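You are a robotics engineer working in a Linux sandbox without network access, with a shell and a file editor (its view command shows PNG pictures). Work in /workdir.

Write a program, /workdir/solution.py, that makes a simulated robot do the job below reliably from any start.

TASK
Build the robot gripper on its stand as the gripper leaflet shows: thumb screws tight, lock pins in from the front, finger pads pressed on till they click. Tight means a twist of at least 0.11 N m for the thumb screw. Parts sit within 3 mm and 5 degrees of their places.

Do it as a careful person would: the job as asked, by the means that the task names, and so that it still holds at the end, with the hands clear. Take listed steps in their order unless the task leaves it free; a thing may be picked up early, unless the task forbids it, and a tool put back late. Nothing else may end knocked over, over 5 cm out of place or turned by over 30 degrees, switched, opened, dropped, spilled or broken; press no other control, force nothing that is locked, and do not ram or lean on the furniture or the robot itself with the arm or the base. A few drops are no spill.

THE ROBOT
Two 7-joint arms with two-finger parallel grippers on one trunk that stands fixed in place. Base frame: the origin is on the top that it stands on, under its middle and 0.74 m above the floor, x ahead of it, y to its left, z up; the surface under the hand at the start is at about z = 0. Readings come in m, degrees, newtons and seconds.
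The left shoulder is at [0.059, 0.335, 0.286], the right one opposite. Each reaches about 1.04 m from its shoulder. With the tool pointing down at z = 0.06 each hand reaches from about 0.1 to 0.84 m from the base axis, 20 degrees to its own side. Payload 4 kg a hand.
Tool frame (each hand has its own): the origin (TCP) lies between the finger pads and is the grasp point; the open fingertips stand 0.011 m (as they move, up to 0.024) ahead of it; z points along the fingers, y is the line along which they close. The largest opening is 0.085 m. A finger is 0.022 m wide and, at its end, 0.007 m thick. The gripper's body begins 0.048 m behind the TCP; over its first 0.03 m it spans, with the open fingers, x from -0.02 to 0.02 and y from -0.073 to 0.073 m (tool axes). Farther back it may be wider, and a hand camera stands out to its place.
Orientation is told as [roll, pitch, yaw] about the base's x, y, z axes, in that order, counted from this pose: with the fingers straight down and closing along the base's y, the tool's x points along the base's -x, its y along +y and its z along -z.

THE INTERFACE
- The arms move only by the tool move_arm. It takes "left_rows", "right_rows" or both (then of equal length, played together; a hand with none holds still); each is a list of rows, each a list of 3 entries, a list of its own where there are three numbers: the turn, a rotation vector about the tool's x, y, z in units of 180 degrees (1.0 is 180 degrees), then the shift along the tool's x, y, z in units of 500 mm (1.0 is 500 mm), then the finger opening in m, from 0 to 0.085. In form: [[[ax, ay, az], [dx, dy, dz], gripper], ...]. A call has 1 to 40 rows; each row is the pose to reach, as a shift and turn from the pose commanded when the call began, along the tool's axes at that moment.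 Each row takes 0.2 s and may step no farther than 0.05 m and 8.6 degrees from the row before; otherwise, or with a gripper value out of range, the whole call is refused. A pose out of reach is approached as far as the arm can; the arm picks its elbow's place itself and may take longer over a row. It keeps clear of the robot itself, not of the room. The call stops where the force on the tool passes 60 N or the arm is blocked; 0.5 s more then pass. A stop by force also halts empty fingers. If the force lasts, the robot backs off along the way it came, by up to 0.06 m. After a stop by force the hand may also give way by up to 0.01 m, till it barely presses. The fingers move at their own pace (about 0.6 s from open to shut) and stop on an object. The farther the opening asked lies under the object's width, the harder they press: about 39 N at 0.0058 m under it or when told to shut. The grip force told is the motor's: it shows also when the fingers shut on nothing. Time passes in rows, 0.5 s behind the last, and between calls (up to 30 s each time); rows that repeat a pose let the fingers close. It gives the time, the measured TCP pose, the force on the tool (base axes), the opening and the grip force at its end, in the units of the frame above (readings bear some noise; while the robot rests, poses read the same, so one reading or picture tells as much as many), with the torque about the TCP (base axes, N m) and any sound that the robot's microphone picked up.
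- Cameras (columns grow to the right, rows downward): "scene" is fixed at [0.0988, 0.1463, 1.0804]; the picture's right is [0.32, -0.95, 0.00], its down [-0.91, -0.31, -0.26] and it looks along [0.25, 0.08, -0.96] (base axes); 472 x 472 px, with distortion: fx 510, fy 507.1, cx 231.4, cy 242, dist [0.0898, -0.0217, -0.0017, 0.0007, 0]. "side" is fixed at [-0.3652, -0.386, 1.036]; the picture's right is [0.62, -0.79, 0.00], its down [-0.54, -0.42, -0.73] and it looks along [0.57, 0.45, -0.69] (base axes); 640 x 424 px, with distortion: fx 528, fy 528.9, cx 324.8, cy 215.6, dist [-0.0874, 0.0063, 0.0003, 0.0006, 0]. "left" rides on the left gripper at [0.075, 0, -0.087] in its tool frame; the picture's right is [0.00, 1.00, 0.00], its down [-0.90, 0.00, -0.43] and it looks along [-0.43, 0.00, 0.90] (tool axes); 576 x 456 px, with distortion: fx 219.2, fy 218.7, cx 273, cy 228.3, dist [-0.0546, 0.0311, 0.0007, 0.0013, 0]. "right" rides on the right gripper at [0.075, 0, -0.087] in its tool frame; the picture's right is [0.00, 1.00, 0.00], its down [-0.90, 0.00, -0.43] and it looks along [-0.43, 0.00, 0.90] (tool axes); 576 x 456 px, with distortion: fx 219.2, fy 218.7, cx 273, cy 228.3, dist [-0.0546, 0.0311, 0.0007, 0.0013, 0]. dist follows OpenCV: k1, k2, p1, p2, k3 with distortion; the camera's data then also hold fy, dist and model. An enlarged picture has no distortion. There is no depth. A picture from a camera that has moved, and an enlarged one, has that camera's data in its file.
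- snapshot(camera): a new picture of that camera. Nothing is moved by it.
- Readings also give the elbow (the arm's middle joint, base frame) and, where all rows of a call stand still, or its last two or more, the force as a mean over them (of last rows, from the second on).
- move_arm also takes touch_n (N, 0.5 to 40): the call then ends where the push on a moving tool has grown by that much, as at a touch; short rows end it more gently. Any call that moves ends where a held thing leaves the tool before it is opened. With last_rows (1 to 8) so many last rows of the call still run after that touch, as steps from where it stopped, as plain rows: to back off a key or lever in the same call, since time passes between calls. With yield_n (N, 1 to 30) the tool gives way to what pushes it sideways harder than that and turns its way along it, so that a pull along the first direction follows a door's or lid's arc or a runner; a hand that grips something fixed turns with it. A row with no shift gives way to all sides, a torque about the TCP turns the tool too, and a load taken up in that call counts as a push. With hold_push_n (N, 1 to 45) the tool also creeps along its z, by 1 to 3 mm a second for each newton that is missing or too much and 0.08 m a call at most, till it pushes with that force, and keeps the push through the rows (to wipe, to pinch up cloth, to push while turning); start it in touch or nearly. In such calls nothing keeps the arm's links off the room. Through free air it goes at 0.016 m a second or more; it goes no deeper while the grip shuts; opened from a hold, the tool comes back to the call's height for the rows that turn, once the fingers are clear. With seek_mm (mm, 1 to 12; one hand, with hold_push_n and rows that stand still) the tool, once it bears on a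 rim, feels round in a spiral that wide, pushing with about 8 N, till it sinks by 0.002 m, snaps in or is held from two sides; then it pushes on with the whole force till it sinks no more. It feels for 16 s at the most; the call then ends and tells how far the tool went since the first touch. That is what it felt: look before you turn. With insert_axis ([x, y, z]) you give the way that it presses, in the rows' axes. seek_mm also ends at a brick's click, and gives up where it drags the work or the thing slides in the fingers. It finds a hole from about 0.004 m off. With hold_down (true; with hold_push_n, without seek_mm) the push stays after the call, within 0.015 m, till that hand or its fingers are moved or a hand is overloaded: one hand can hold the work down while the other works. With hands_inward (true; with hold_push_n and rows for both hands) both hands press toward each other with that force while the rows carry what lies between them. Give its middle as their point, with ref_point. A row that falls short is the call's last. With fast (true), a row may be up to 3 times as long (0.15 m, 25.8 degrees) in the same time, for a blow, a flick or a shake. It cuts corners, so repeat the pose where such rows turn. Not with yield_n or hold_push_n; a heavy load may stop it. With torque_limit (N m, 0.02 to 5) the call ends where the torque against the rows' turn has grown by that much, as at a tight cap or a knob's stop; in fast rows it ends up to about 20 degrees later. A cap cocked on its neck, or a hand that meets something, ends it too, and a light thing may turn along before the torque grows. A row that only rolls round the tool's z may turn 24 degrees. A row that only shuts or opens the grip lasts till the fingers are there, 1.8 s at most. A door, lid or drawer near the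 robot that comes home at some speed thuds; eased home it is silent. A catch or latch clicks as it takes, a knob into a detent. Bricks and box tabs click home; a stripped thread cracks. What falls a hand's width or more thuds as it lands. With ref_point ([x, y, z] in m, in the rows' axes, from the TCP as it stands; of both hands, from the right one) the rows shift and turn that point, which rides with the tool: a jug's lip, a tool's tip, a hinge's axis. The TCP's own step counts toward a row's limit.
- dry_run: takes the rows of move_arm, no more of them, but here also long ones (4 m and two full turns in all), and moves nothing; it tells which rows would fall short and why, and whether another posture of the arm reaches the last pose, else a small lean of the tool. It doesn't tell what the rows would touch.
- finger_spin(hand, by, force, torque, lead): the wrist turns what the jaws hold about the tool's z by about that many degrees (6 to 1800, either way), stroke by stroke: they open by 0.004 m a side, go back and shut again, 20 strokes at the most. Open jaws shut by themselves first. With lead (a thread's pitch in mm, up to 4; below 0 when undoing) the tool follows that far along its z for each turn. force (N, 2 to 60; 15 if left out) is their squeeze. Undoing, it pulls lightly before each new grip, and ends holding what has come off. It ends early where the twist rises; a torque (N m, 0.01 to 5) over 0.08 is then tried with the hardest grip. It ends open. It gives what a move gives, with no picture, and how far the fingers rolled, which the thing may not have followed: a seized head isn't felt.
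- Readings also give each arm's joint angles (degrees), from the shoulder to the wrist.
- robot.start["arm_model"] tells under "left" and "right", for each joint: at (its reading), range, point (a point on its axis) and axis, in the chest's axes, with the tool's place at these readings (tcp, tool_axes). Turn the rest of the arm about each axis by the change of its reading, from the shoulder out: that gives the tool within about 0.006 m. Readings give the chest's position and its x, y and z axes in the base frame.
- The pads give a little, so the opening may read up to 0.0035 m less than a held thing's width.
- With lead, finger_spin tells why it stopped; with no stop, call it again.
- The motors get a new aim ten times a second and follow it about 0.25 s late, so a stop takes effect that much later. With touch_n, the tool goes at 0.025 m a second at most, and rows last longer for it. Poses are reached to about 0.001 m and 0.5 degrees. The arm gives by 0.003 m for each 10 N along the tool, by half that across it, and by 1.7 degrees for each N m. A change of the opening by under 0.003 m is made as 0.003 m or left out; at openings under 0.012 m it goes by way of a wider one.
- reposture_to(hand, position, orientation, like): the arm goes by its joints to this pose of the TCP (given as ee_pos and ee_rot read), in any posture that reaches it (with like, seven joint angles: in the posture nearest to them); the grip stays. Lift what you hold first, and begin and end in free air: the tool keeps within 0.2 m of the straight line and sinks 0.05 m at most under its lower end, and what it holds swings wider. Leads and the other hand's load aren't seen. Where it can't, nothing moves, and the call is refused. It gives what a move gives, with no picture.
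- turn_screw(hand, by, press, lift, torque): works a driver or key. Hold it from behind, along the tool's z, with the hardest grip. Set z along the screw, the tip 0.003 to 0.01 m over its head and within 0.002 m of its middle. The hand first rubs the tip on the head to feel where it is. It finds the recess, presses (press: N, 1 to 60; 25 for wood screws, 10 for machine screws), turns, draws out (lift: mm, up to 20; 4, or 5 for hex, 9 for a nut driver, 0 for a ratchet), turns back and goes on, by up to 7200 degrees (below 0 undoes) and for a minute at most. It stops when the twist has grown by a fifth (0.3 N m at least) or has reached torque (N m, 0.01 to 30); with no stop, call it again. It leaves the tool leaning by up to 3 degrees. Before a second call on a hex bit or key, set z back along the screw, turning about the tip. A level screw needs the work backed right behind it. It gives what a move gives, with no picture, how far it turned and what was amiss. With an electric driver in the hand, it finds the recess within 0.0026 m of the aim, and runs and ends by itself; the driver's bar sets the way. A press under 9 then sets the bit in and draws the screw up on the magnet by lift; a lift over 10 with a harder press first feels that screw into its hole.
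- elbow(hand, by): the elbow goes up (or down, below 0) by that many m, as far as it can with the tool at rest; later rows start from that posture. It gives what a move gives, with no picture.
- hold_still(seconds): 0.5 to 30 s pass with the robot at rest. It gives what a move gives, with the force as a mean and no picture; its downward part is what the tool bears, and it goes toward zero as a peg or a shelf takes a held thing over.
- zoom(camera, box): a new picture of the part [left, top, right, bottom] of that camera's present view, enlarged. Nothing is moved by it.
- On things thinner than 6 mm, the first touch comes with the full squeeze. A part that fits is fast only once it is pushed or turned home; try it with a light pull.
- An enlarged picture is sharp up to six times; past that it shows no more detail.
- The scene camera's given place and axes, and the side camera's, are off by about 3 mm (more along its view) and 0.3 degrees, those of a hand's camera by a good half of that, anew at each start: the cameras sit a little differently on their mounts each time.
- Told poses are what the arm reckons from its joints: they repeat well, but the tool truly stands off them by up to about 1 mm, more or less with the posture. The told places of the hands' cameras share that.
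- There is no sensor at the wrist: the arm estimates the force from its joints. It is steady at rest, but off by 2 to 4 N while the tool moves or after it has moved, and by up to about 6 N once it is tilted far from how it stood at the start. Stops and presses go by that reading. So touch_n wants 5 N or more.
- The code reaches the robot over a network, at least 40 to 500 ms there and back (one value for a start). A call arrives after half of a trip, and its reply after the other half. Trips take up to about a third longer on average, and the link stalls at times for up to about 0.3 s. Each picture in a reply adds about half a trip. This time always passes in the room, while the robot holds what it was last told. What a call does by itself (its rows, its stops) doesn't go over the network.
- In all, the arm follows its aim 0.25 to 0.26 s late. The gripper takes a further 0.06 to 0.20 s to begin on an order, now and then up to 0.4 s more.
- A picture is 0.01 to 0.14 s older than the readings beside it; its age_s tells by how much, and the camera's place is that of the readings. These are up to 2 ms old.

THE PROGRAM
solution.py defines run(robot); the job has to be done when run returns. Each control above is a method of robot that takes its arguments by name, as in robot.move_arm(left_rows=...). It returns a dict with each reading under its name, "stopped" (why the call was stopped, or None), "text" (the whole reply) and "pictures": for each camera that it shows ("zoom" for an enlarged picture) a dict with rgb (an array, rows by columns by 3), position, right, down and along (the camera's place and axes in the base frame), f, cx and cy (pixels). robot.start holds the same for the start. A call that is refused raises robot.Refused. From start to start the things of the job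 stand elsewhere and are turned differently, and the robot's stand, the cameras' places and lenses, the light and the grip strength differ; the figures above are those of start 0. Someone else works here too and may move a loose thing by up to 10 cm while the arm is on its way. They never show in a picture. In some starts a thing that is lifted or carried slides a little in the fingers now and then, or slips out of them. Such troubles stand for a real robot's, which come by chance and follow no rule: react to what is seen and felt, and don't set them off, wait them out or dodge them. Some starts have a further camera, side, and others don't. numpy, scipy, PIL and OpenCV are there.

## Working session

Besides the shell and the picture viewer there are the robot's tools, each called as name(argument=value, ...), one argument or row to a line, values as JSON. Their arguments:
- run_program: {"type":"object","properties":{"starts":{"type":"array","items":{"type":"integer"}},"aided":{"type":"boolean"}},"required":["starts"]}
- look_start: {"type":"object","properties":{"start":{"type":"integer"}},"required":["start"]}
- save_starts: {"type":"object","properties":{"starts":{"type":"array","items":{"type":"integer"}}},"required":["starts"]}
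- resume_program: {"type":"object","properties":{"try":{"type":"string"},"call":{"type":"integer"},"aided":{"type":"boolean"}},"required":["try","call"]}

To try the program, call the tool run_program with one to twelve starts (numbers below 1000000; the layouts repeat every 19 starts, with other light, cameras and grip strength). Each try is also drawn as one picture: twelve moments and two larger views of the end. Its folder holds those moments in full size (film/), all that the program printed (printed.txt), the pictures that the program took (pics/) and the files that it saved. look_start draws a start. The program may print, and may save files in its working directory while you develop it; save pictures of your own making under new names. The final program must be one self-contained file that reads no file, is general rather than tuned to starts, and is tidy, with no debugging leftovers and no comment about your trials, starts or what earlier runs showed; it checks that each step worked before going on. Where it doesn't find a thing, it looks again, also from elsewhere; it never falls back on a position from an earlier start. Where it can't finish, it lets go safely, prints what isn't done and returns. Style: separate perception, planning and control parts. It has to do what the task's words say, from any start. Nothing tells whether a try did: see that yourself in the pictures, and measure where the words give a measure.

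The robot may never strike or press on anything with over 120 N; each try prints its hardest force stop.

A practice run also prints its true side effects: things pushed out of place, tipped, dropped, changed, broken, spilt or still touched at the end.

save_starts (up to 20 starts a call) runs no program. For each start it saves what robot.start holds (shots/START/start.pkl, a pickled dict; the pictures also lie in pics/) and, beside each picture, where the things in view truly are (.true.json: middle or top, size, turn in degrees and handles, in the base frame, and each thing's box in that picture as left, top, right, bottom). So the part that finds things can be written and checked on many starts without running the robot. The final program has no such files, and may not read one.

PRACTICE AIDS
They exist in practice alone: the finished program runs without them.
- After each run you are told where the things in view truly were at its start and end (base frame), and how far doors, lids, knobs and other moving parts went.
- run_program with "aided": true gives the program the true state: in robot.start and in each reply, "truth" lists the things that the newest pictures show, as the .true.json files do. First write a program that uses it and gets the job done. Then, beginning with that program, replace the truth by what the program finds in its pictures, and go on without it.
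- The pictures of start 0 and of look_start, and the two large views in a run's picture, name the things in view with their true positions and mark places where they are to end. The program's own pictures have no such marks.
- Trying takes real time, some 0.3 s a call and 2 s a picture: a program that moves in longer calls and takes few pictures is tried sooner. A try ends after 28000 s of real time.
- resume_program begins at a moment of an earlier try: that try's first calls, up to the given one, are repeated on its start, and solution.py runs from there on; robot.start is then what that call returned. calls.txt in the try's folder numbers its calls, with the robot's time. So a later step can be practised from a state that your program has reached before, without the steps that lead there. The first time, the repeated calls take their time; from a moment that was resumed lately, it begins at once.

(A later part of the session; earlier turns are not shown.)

run_program(
  starts=[9,28],
)

```text
start 9: the program ran to its end; ended at 277 s after 116 calls; force stops 0; side effects: none; picture: runs/006_start9/film.png
truly, at the start (base frame, m): jaw rack middle [0.422, 0.002, 0.018], turned -122.0 degrees; gripper finger middle [0.293, 0.185, 0.042], turned -95.0 degrees; lock pin middle [0.168, 0.18, 0.026], turned -95.0 degrees; jaw sensor middle [0.21, 0.015, 0.033], turned -95.0 degrees; jaw rack middle [0.211, -0.138, 0.018], turned -74.0 degrees; gripper finger middle [0.349, -0.277, 0.042], turned 155.0 degrees; lock pin middle [0.209, -0.302, 0.026], turned -86.0 degrees; jaw sensor middle [0.275, -0.459, 0.033], turned -86.0 degrees; jaw pinion middle [0.163, -0.01, 0.02], turned -11.0 degrees; gripper cover middle [0.336, -0.405, 0.019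], turned -86.0 degrees; wrist camera middle [0.508, -0.17, 0.01], turned 95.0 degrees; finger pad middle [0.149, 0.045, 0.019], turned 6.0 degrees; thumb screw middle [0.214, 0.067, 0.027], turned 85.0 degrees; finger pad middle [0.209, -0.452, 0.019], turned -86.0 degrees; thumb screw middle [0.272, -0.407, 0.027], turned 94.0 degrees; gripper leaflet middle [0.644, -0.075, 0.133], turned -85.0 degrees
truly, at the end (base frame, m): jaw rack middle [0.422, 0.002, 0.018], turned -122.0 degrees; gripper finger middle [0.293, 0.185, 0.042], turned -95.0 degrees; lock pin middle [0.168, 0.18, 0.026], turned -95.0 degrees; jaw sensor middle [0.21, 0.015, 0.033], turned -95.0 degrees; jaw rack middle [0.211, -0.138, 0.018], turned -74.0 degrees; gripper finger middle [0.349, -0.277, 0.042], turned 155.0 degrees; lock pin middle [0.209, -0.302, 0.026], turned -86.0 degrees; jaw sensor middle [0.275, -0.459, 0.033], turned -86.0 degrees; jaw pinion middle [0.163, -0.01, 0.02], turned -11.0 degrees; gripper cover middle [0.336, -0.405, 0.019], turned -86.0 degrees; wrist camera middle [0.508, -0.17, 0.01], turned 95.0 degrees; finger pad middle [0.149, 0.045, 0.019], turned 6.0 degrees; thumb screw middle [0.214, 0.067, 0.027], turned 85.0 degrees; finger pad middle [0.209, -0.452, 0.019], turned -86.0 degrees; thumb screw middle [0.272, -0.407, 0.027], turned 94.0 degrees; left parts board middle [0.213, 0.097, 0.018], turned -95.0 degrees
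8, 0.6, 83.9, -24.6, 83.0, -36.6] None
mv right 235.5 [0.2846 0.0338 0.1209] [0.0, -34.8, 175.2] err [-0.   0.2 -0.3] q [41.0, 44.8, 0.2, 86.9, -25.1, 75.6, -33.4] F [-1.1, -1.1, 2.0] w 0.0853 None
infeasible right [ 0.2056 -0.0326  0.1212] -4.3742316525181195 -31.004918840755636
mv right 237.2 [0.2845 0.0332 0.1703] [-0.1, -34.6, 175.2] err [-0.1 -0.4  0.3] q [41.0, 40.4, 0.2, 84.8, -24.5, 81.4, -36.2] F [-0.9, -0.6, -0.4] w 0.0853 None
jump right 239.6 [ 30.  22.   0. 118. -43.  56. -50.] [30.1, 21.9, 0.8, 118.2, -43.4, 55.9, -49.0] None
mv right 241.4 [ 0.2588 -0.0158  0.1214] [-0.1, -35.0, 130.0] err [-0.   0.   0.2] q [28.6, 29.8, -1.2, 121.7, -49.0, 47.4, -39.7] F [-0.9, 1.8, 1.4] w 0.0853 None
mv right 243.1 [ 0.2588 -0.0164  0.1706] [-0.2, -34.9, 130.0] err [-0.  -0.6  0.6] q [29.7, 23.1, 0.4, 119.0, -44.1, 54.2, -47.7] F [-0.4, 2.7, 0.9] w 0.0853 None
jump right 247.5 [108.  17.  45. 134. -93.  22. -76.] [105.5, 16.2, 41.3, 133.6, -92.1, 19.8, -77.6] None
mv right 249.3 [0.1617 0.1078 0.1176] [0.0, -34.8, 84.9] err [0.1 0.4 0.4] q [108.5, 31.0, 49.8, 138.0, -116.3, 35.3, -55.0] F [-0.5, 2.8, 1.3] w 0.0853 None
mv right 251.2 [0.1617 0.1071 0.1706] [0.1, -35.0, 84.9] err [ 0.1 -0.3  0.6] q [108.5, 18.4, 46.0, 134.6, -97.1, 22.9, -72.7] F [-0.2, 2.8, -0.4] w 0.0853 None
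jump right 255.6 [ 54.  49.   0.  65. -29.  86. -51.] [53.2, 49.3, -0.5, 65.3, -29.3, 85.8, -51.1] None
mv right 257.3 [0.2404 0.1736 0.1166] [-0.1, -35.1, 175.1] err [-0.2 -0.  -0.6] q [53.2, 53.5, -0.8, 68.5, -29.4, 79.4, -47.6] F [-1.2, -1.1, 0.7] w 0.0853 None
mv right 259.0 [0.2406 0.1735 0.1703] [-0.2, -35.0, 175.1] err [-0.  -0.1  0.3] q [53.2, 49.6, -0.9, 65.8, -28.9, 85.0, -51.0] F [-1.0, -1.9, -0.1] w 0.0853 None
jump right 265.0 [  98.   46.   40.   69.  -29.   75. -150.] [97.8, 46.0, 38.5, 68.7, -27.7, 74.3, -150.7] None
mv right 266.6 [0.1679 0.2392 0.1176] [0.0, 0.1, 90.1] err [-0.1 -0.1 -0.2] q [97.4, 49.6, 36.6, 73.3, -29.7, 66.5, -148.8] F [-0.5, -1.0, 1.3] w 0.0853 None
infeasible right [ 0.1566 -0.0275  0.1102] -13.555039223973381 -39.64445541133978
mv right 268.3 [0.1684 0.2392 0.1702] [0.0, 0.0, 90.1] err [ 0.4 -0.1  0.2] q [97.5, 46.2, 37.8, 69.4, -27.5, 73.1, -150.6] F [-0.5, 0.9, -0.7] w 0.0853 None
jump right 275.1 [ 50.  40.   0.  86. -24.  82. -34.] [49.4, 40.2, -0.4, 85.8, -23.5, 81.9, -34.6] None
mv right 276.7 [0.221  0.0528 0.1102] [0.1, -35.2, -174.0] err [-0.5  0.2  0. ] q [49.3, 45.3, -0.8, 88.7, -23.9, 74.2, -31.5] F [-1.7, -0.6, 1.1] w 0.0853 None

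start 28: the program ran to its end; ended at 99 s after 54 calls; force stops 0; side effects: none; picture: runs/006_start28/film.png
truly, at the start (base frame, m): jaw rack middle [0.422, 0.002, 0.018], turned -122.0 degrees; gripper finger middle [0.293, 0.185, 0.042], turned -95.0 degrees; lock pin middle [0.168, 0.18, 0.026], turned -95.0 degrees; jaw sensor middle [0.21, 0.015, 0.033], turned -95.0 degrees; jaw rack middle [0.211, -0.138, 0.018], turned -74.0 degrees; gripper finger middle [0.349, -0.277, 0.042], turned 155.0 degrees; lock pin middle [0.209, -0.302, 0.026], turned -86.0 degrees; jaw sensor middle [0.275, -0.459, 0.033], turned -86.0 degrees; jaw pinion middle [0.163, -0.01, 0.02], turned -11.0 degrees; gripper cover middle [0.336, -0.405, 0.019], turned -86.0 degrees; wrist camera middle [0.508, -0.17, 0.01], turned 95.0 degrees; finger pad middle [0.149, 0.045, 0.019], turned 6.0 degrees; thumb screw middle [0.214, 0.067, 0.027], turned 85.0 degrees; finger pad middle [0.209, -0.452, 0.019], turned -86.0 degrees; thumb screw middle [0.272, -0.407, 0.027], turned 94.0 degrees; gripper leaflet middle [0.644, -0.075, 0.133], turned -85.0 degrees
truly, at the end (base frame, m): jaw rack middle [0.422, 0.002, 0.018], turned -122.0 degrees; gripper finger middle [0.293, 0.185, 0.042], turned -95.0 degrees; lock pin middle [0.168, 0.18, 0.026], turned -95.0 degrees; jaw sensor middle [0.21, 0.015, 0.033], turned -95.0 degrees; jaw rack middle [0.211, -0.138, 0.018], turned -74.0 degrees; gripper finger middle [0.349, -0.277, 0.042], turned 155.0 degrees; lock pin middle [0.209, -0.302, 0.026], turned -86.0 degrees; jaw sensor middle [0.275, -0.459, 0.033], turned -86.0 degrees; jaw pinion middle [0.163, -0.01, 0.02], turned -11.0 degrees; gripper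 cover middle [0.336, -0.405, 0.019], turned -86.0 degrees; wrist camera middle [0.508, -0.17, 0.01], turned 95.0 degrees; finger pad middle [0.149, 0.045, 0.019], turned 6.0 degrees; thumb screw middle [0.214, 0.067, 0.027], turned 85.0 degrees; finger pad middle [0.209, -0.452, 0.019], turned -86.0 degrees; thumb screw middle [0.272, -0.407, 0.027], turned 94.0 degrees; left parts board middle [0.213, 0.097, 0.018], turned -95.0 degrees
.1] err [ 0.3  0.  -0.5] q [42.4, 11.8, 0.0, 104.4, -0.2, 63.8, 47.6] F [-0.4, 1.1, 2.1] w 0.0551 None
mv right 34.0 [ 0.3303 -0.08    0.2495] [-0.1, 0.1, -90.1] err [ 0.3  0.  -0.5] q [42.4, 11.8, 0.0, 104.4, -0.2, 63.8, 47.6] F [-0.4, 1.1, 2.2] w 0.0303 None
mv right 37.4 [ 0.3303 -0.08    0.2495] [-0.1, 0.1, -90.1] err [ 0.3  0.  -0.5] q [42.4, 11.8, 0.0, 104.4, -0.2, 63.8, 47.6] F [-0.4, 1.1, 2.2] w 0.0118 None
mv right 40.6 [ 0.3303 -0.08    0.2495] [-0.1, 0.1, -90.1] err [ 0.3  0.  -0.5] q [42.4, 11.8, 0.0, 104.4, -0.2, 63.8, 47.6] F [-0.4, 1.1, 2.1] w 0.0 None
mv right 43.9 [ 0.33   -0.0799  0.25  ] [0.2, 0.1, -134.8] err [0.  0.1 0. ] q [47.1, 11.6, 5.3, 104.6, -1.0, 63.8, 3.7] F [-0.7, 0.8, 2.6] w 0.0 None
mv right 45.9 [ 0.3302 -0.0802  0.2495] [-0.2, 0.1, -179.9] err [ 0.2 -0.2 -0.5] q [51.3, 11.5, 10.7, 104.9, -2.5, 63.6, -39.6] F [-0.7, 0.2, 0.9] w 0.0 None
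mv right 48.4 [ 0.3303 -0.0802  0.2495] [-0.2, 0.1, -179.8] err [ 0.3 -0.2 -0.5] q [51.3, 11.5, 10.7, 104.9, -2.5, 63.6, -39.5] F [-0.7, 0.3, 0.9] w 0.0851 None
mv right 52.1 [ 0.3303 -0.0802  0.2495] [-0.2, 0.1, -179.8] err [ 0.3 -0.2 -0.5] q [51.3, 11.5, 10.7, 104.9, -2.5, 63.6, -39.5] F [-0.6, 0.3, 0.9] w 0.0115 None
mv right 54.7 [ 0.3298 -0.0799  0.25  ] [-0.2, -0.1, 135.1] err [-0.2  0.1  0. ] q [58.3, 11.6, 19.1, 105.1, -4.3, 63.8, -82.6] F [-0.8, -0.7, 2.0] w 0.0115 None
mv right 56.8 [ 0.3299 -0.0797  0.2498] [-0.1, -0.1, 89.9] err [-0.1  0.3 -0.2] q [63.1, 11.9, 24.9, 105.1, -5.5, 64.0, -126.5] F [-1.0, -0.4, 1.9] w 0.0115 None
mv right 59.2 [ 0.33   -0.0797  0.2498] [-0.1, -0.1, 90.0] err [ 0.   0.3 -0.2] q [63.1, 11.9, 24.8, 105.1, -5.5, 64.0, -126.3] F [-1.0, -0.4, 1.8] w 0.0851 None
mv right 62.9 [ 0.3301 -0.0797  0.2497] [-0.1, -0.1, 90.0] err [ 0.1  0.3 -0.3] q [63.1, 11.9, 24.8, 105.1, -5.5, 64.0, -126.3] F [-1.0, -0.5, 1.9] w 0.0118 None
jump left 67.7 [-35.  -2.   1. 101.   0.  81. 126.] [-24.5, 7.6, 0.1, 120.9, -43.5, 85.3, 11.5] stopped (left hand): the arm was blocked; the commanded pose is now the measured one
mv right 69.7 [ 0.3305 -0.08    0.2494] [-0.2, -0.2, 135.0] err [ 0.5  0.  -0.6] q [56.8, 11.6, 17.3, 105.1, -4.0, 63.7, -83.0] F [0.6, 0.9, 1.3] w 0.0851 None
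jump right 79.6 [ 53.  10.   0. 119.  47.  38.  93.] [51.7, 10.1, -1.1, 118.5, 47.4, 38.6, 92.7] None
jump right 94.7 [ 44.  26.   0.  87. -24.  94. -40.] [44.6, 25.9, 1.1, 86.8, -23.7, 93.7, -39.5] None
jump right 98.3 [  7. -10.   1. 130. -29.  82. -47.] [8.6, -9.9, 2.0, 130.1, -28.6, 82.0, -47.1] None
```

```bash
cd /workdir; for d in runs/006*; do grep -v '^mv' $d/printed.txt | cut -c1-200 | grep -v '^left\|^chest\|^right_'; done; cat > show.py <<'E'
import sys,pickle,cv2,numpy as np
# show.py pkl out cols scale filter
P=pickle.load(open(sys.argv[1],'rb'))['pics']; cols=int(sys.argv[3]); sc=float(sys.argv[4]); ims=[]
for i,p in enumerate(P):
    if any(p['tag'].startswith(f) or f==str(i) for f in sys.argv[5:]):
        im=cv2.resize(p['pic']['rgb'][...,::-1],None,fx=sc,fy=sc,interpolation=cv2.INTER_CUBIC)
        cv2.putText(im,f"{i} {p['tag']}",(5,18),0,0.6,(255,0,255),2); ims.append(im)
h=max(i.shape[0] for i in ims);w=max(i.shape[1] for i in ims)
M=np.zeros((h*((len(ims)+cols-1)//cols),w*cols,3),np.uint8)
for k,i in enumerate(ims): M[k//cols*h:k//cols*h+i.shape[0],k%cols*w:k%cols*w+i.shape[1]]=i
cv2.imwrite(sys.argv[2],M); print(len(ims))
E
python3 show.py runs/006_start28/x.pkl tmp/a.png 4 0.85 leaf; python3 show.py runs/006_start28/x.pkl tmp/b.png 4 0.85 hand
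```

```text
jump right 10.9 [ 43.  12.   0. 104.  -0.  64.  47.] [41.3, 12.0, -1.5, 104.2, 0.3, 64.1, 46.9] None
jump left 20.7 [-21.  12.   0. 128. -61.  87. -37.] [-20.6, 11.7, 0.6, 128.3, -61.4, 87.4, -36.9] None
jump left 67.7 [-35.  -2.   1. 101.   0.  81. 126.] [-24.5, 7.6, 0.1, 120.9, -43.5, 85.3, 11.5] stopped (left hand): the arm was blocked; the commanded pose is now the measured one
jump right 79.6 [ 53.  10.   0. 119.  47.  38.  93.] [51.7, 10.1, -1.1, 118.5, 47.4, 38.6, 92.7] None
jump right 94.7 [ 44.  26.   0.  87. -24.  94. -40.] [44.6, 25.9, 1.1, 86.8, -23.7, 93.7, -39.5] None
jump right 98.3 [  7. -10.   1. 130. -29.  82. -47.] [8.6, -9.9, 2.0, 130.1, -28.6, 82.0, -47.1] None
jump left 3.5 [-35.  -2.   1. 101.   0.  81. 126.] [-21.9, -2.1, -0.3, 100.1, 1.5, 81.1, 116.2] stopped (left hand): the arm was blocked (hand on something outside); the commanded pose is now the meas
jump right 15.9 [ 76.  -2.   0. 139.  44.  44.  72.] [68.3, -1.9, -6.8, 138.5, 43.8, 44.0, 72.4] None
jump right 23.0 [56. 35.  0. 84. 16. 87. 29.] [55.7, 34.9, -1.0, 84.3, 16.5, 86.7, 28.5] None
jump right 28.2 [ 72.  20.   0. 111.  29.  67.  48.] [70.3, 19.7, -1.6, 110.8, 29.5, 67.2, 47.3] None
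jump right 37.4 [ -8.   9.   1. 126. -37.  56. -57.] [-7.0, 9.1, 1.4, 126.3, -37.1, 55.6, -57.2] None
jump right 51.7 [ 30.  16.   0. 102.  -0.  62. 150.] [28.5, 16.1, -1.5, 102.3, 0.6, 61.7, 149.8] None
jump right 59.1 [ 26.   7.   0. 115.  -0.  59.  64.] [26.9, 6.3, 1.1, 114.8, 0.0, 58.6, 64.1] None
jump right 67.4 [ 41.   4.   0. 117.  -0.  59. -40.] [40.7, 4.3, 0.8, 117.1, -0.2, 58.4, -39.5] None
jump right 75.1 [  41.   14.    0.  105.   -0.   61. -131.] [42.2, 14.4, 1.2, 104.5, -0.3, 61.2, -130.7] None
jump right 87.7 [72. 36.  0. 94. 38. 65. 55.] [70.7, 36.2, -1.8, 93.8, 38.7, 65.7, 54.3] None
jump right 98.7 [ 65.  17.  47. 137. -91.  31. -63.] [62.6, 16.2, 43.0, 137.2, -91.7, 29.7, -62.2] None
infeasible right [0.4606 0.0638 0.1092] -99.0 -99.0
jump right 107.7 [ 49.  30.   0.  92.  -0.  57. -81.] [49.9, 30.6, 1.1, 92.0, -0.7, 57.4, -80.8] None
jump right 115.5 [ 34.  34.   0.  98. -10.  82. -13.] [32.8, 34.1, -1.0, 97.9, -9.7, 81.5, -13.7] None
jump right 123.8 [-56.  18. -52. 140. -27.  45. -48.] [-54.1, 16.9, -49.5, 140.1, -28.2, 45.5, -46.5] None
jump right 134.1 [ 79.  31.   0. 104.  15.  77.  19.] [79.6, 31.3, 0.9, 103.7, 15.0, 77.3, 19.8] None
jump right 144.1 [-47.   8.   1. 133. -38.  60. -42.] [-43.7, 8.0, 4.2, 133.0, -38.2, 60.3, -41.5] None
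infeasible right [ 0.2677 -0.2391  0.1441] 4.7145571311643835 -24.643841954953587
jump right 151.8 [36. 34.  0. 90. 16. 88. 24.] [35.4, 34.4, -1.2, 89.5, 16.5, 87.8, 23.2] None
jump right 158.0 [ -4.  28.   0.  92.  -9.  84. -18.] [-3.5, 28.5, 0.7, 91.4, -8.9, 83.7, -17.9] None
jump right 170.5 [  5.  40. -22.  81.  16.  62. 150.] [3.9, 40.8, -23.8, 80.6, 17.4, 62.6, 149.1] None
jump right 179.5 [ -2.  20. -45. 138.  98.  32.  57.] [-0.9, 19.4, -43.9, 138.2, 98.3, 31.9, 57.1] None
jump right 190.4 [ -7.  33.   0.  97. -34.  62. -58.] [-6.9, 33.1, 0.7, 97.2, -34.4, 61.4, -57.5] None
jump right 200.1 [41. 45.  0. 74. 24. 81. 46.] [40.6, 44.8, -1.3, 73.7, 24.7, 81.6, 45.1] None
jump right 210.9 [ 82.  14.   0. 121.  -0.  45. -82.] [82.5, 13.9, 0.0, 121.2, 0.5, 44.9, -82.5] None
jump right 218.5 [ 100.   24.   34.  110.  -17.   51. -148.] [98.1, 23.4, 31.6, 109.8, -15.6, 51.1, -148.6] None
infeasible right [ 0.163  -0.0829  0.1112] -38.66250544157265 -73.62372727117076
jump right 228.7 [ 42.  35.   0.  96. -23.  77. -31.] [42.1, 34.6, 0.1, 96.6, -23.2, 77.1, -31.1] None
jump right 233.7 [ 41.  40.   0.  84. -25.  83. -37.] [41.3, 39.8, 0.6, 83.9, -24.6, 83.0, -36.6] None
infeasible right [ 0.2056 -0.0326  0.1212] -4.3742316525181195 -31.004918840755636
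jump right 239.6 [ 30.  22.   0. 118. -43.  56. -50.] [30.1, 21.9, 0.8, 118.2, -43.4, 55.9, -49.0] None
jump right 247.5 [108.  17.  45. 134. -93.  22. -76.] [105.5, 16.2, 41.3, 133.6, -92.1, 19.8, -77.6] None
jump right 255.6 [ 54.  49.   0.  65. -29.  86. -51.] [53.2, 49.3, -0.5, 65.3, -29.3, 85.8, -51.1] None
jump right 265.0 [  98.   46.   40.   69.  -29.   75. -150.] [97.8, 46.0, 38.5, 68.7, -27.7, 74.3, -150.7] None
infeasible right [ 0.1566 -0.0275  0.1102] -13.555039223973381 -39.64445541133978
jump right 275.1 [ 50.  40.   0.  86. -24.  82. -34.] [49.4, 40.2, -0.4, 85.8, -23.5, 81.9, -34.6] None
13
12
```

View /workdir/tmp/a.png

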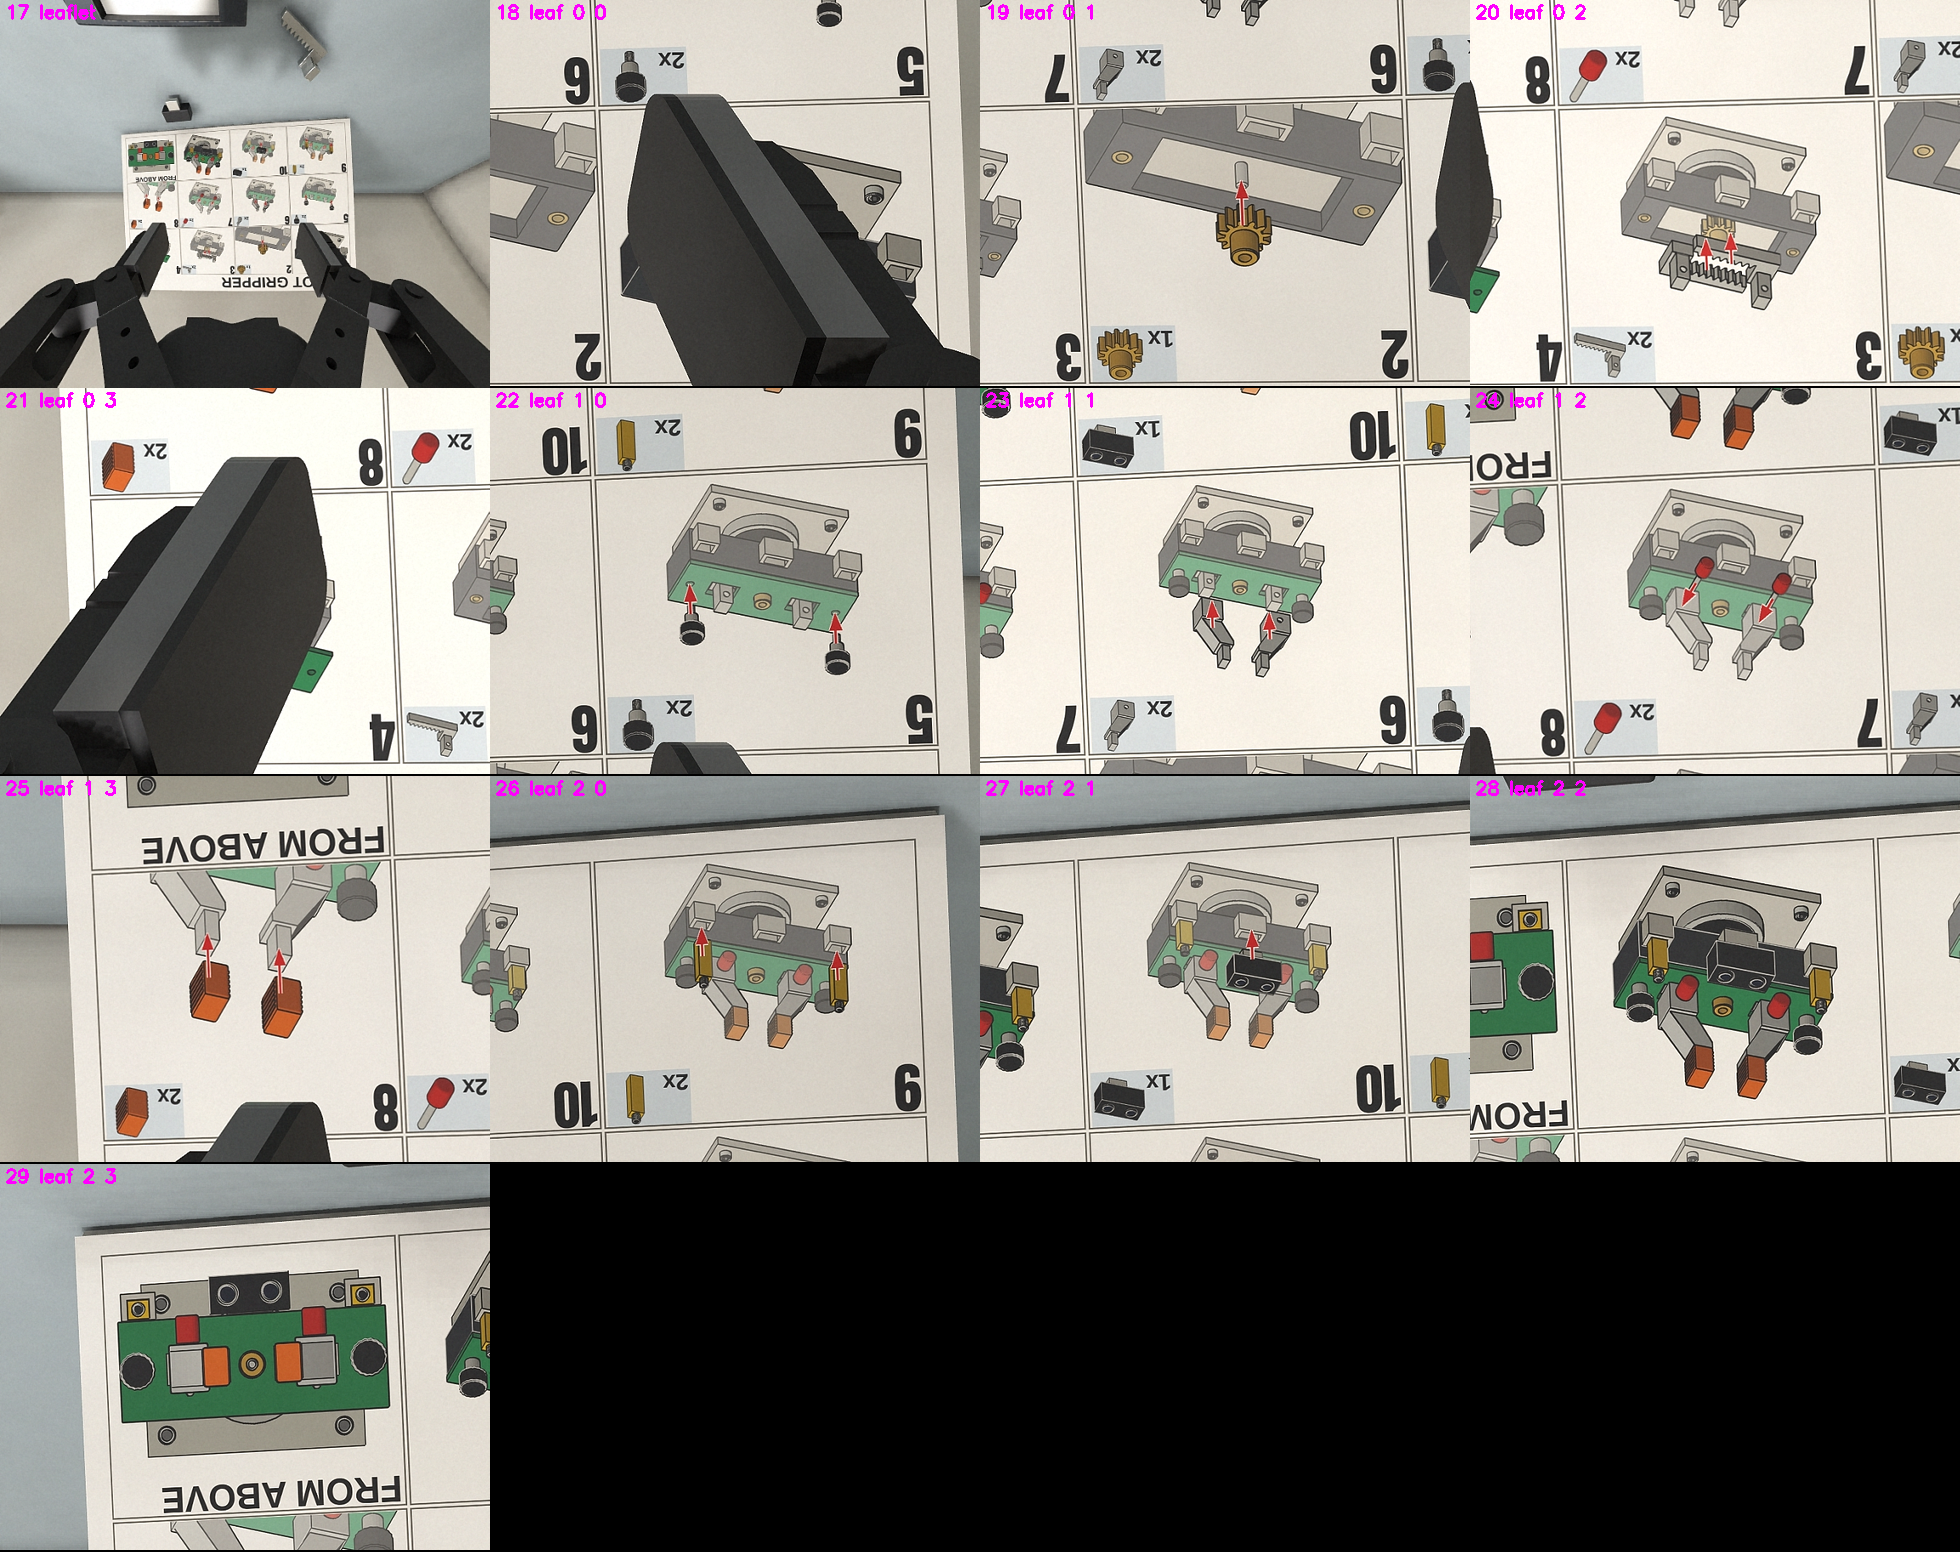

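View /workdir/tmp/b.png

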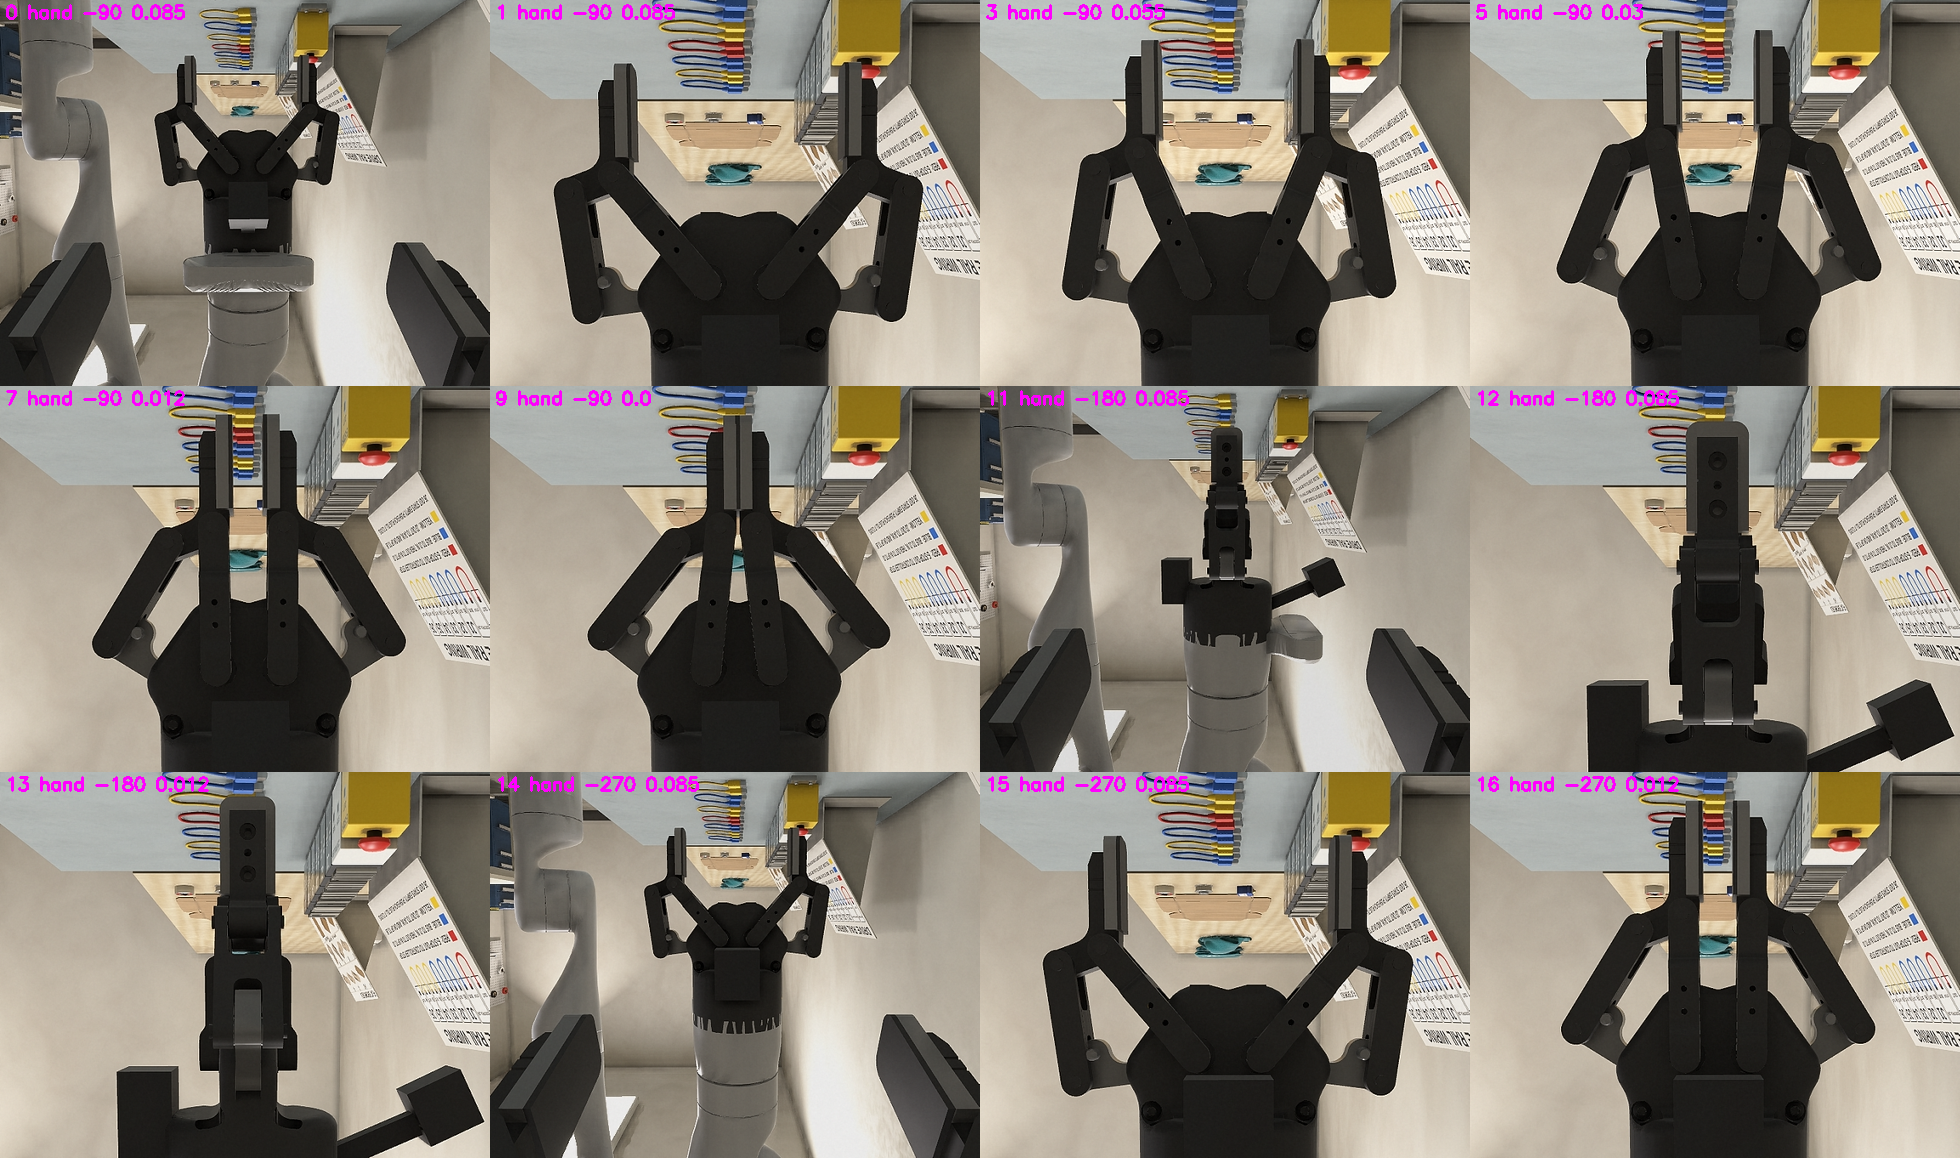

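View /workdir/runs/006_start9/film.png

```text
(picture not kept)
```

```bash
cd /workdir; python3 show.py runs/006_start9/x.pkl tmp/a.png 3 1.1 housing rack2;  python3 show.py runs/006_start9/x.pkl tmp/b.png 3 1.1 'rack ' finger camera; python3 show.py runs/006_start9/x.pkl tmp/c.png 3 1.1 pinion screw pin pad
```

```text
11
10
9
```

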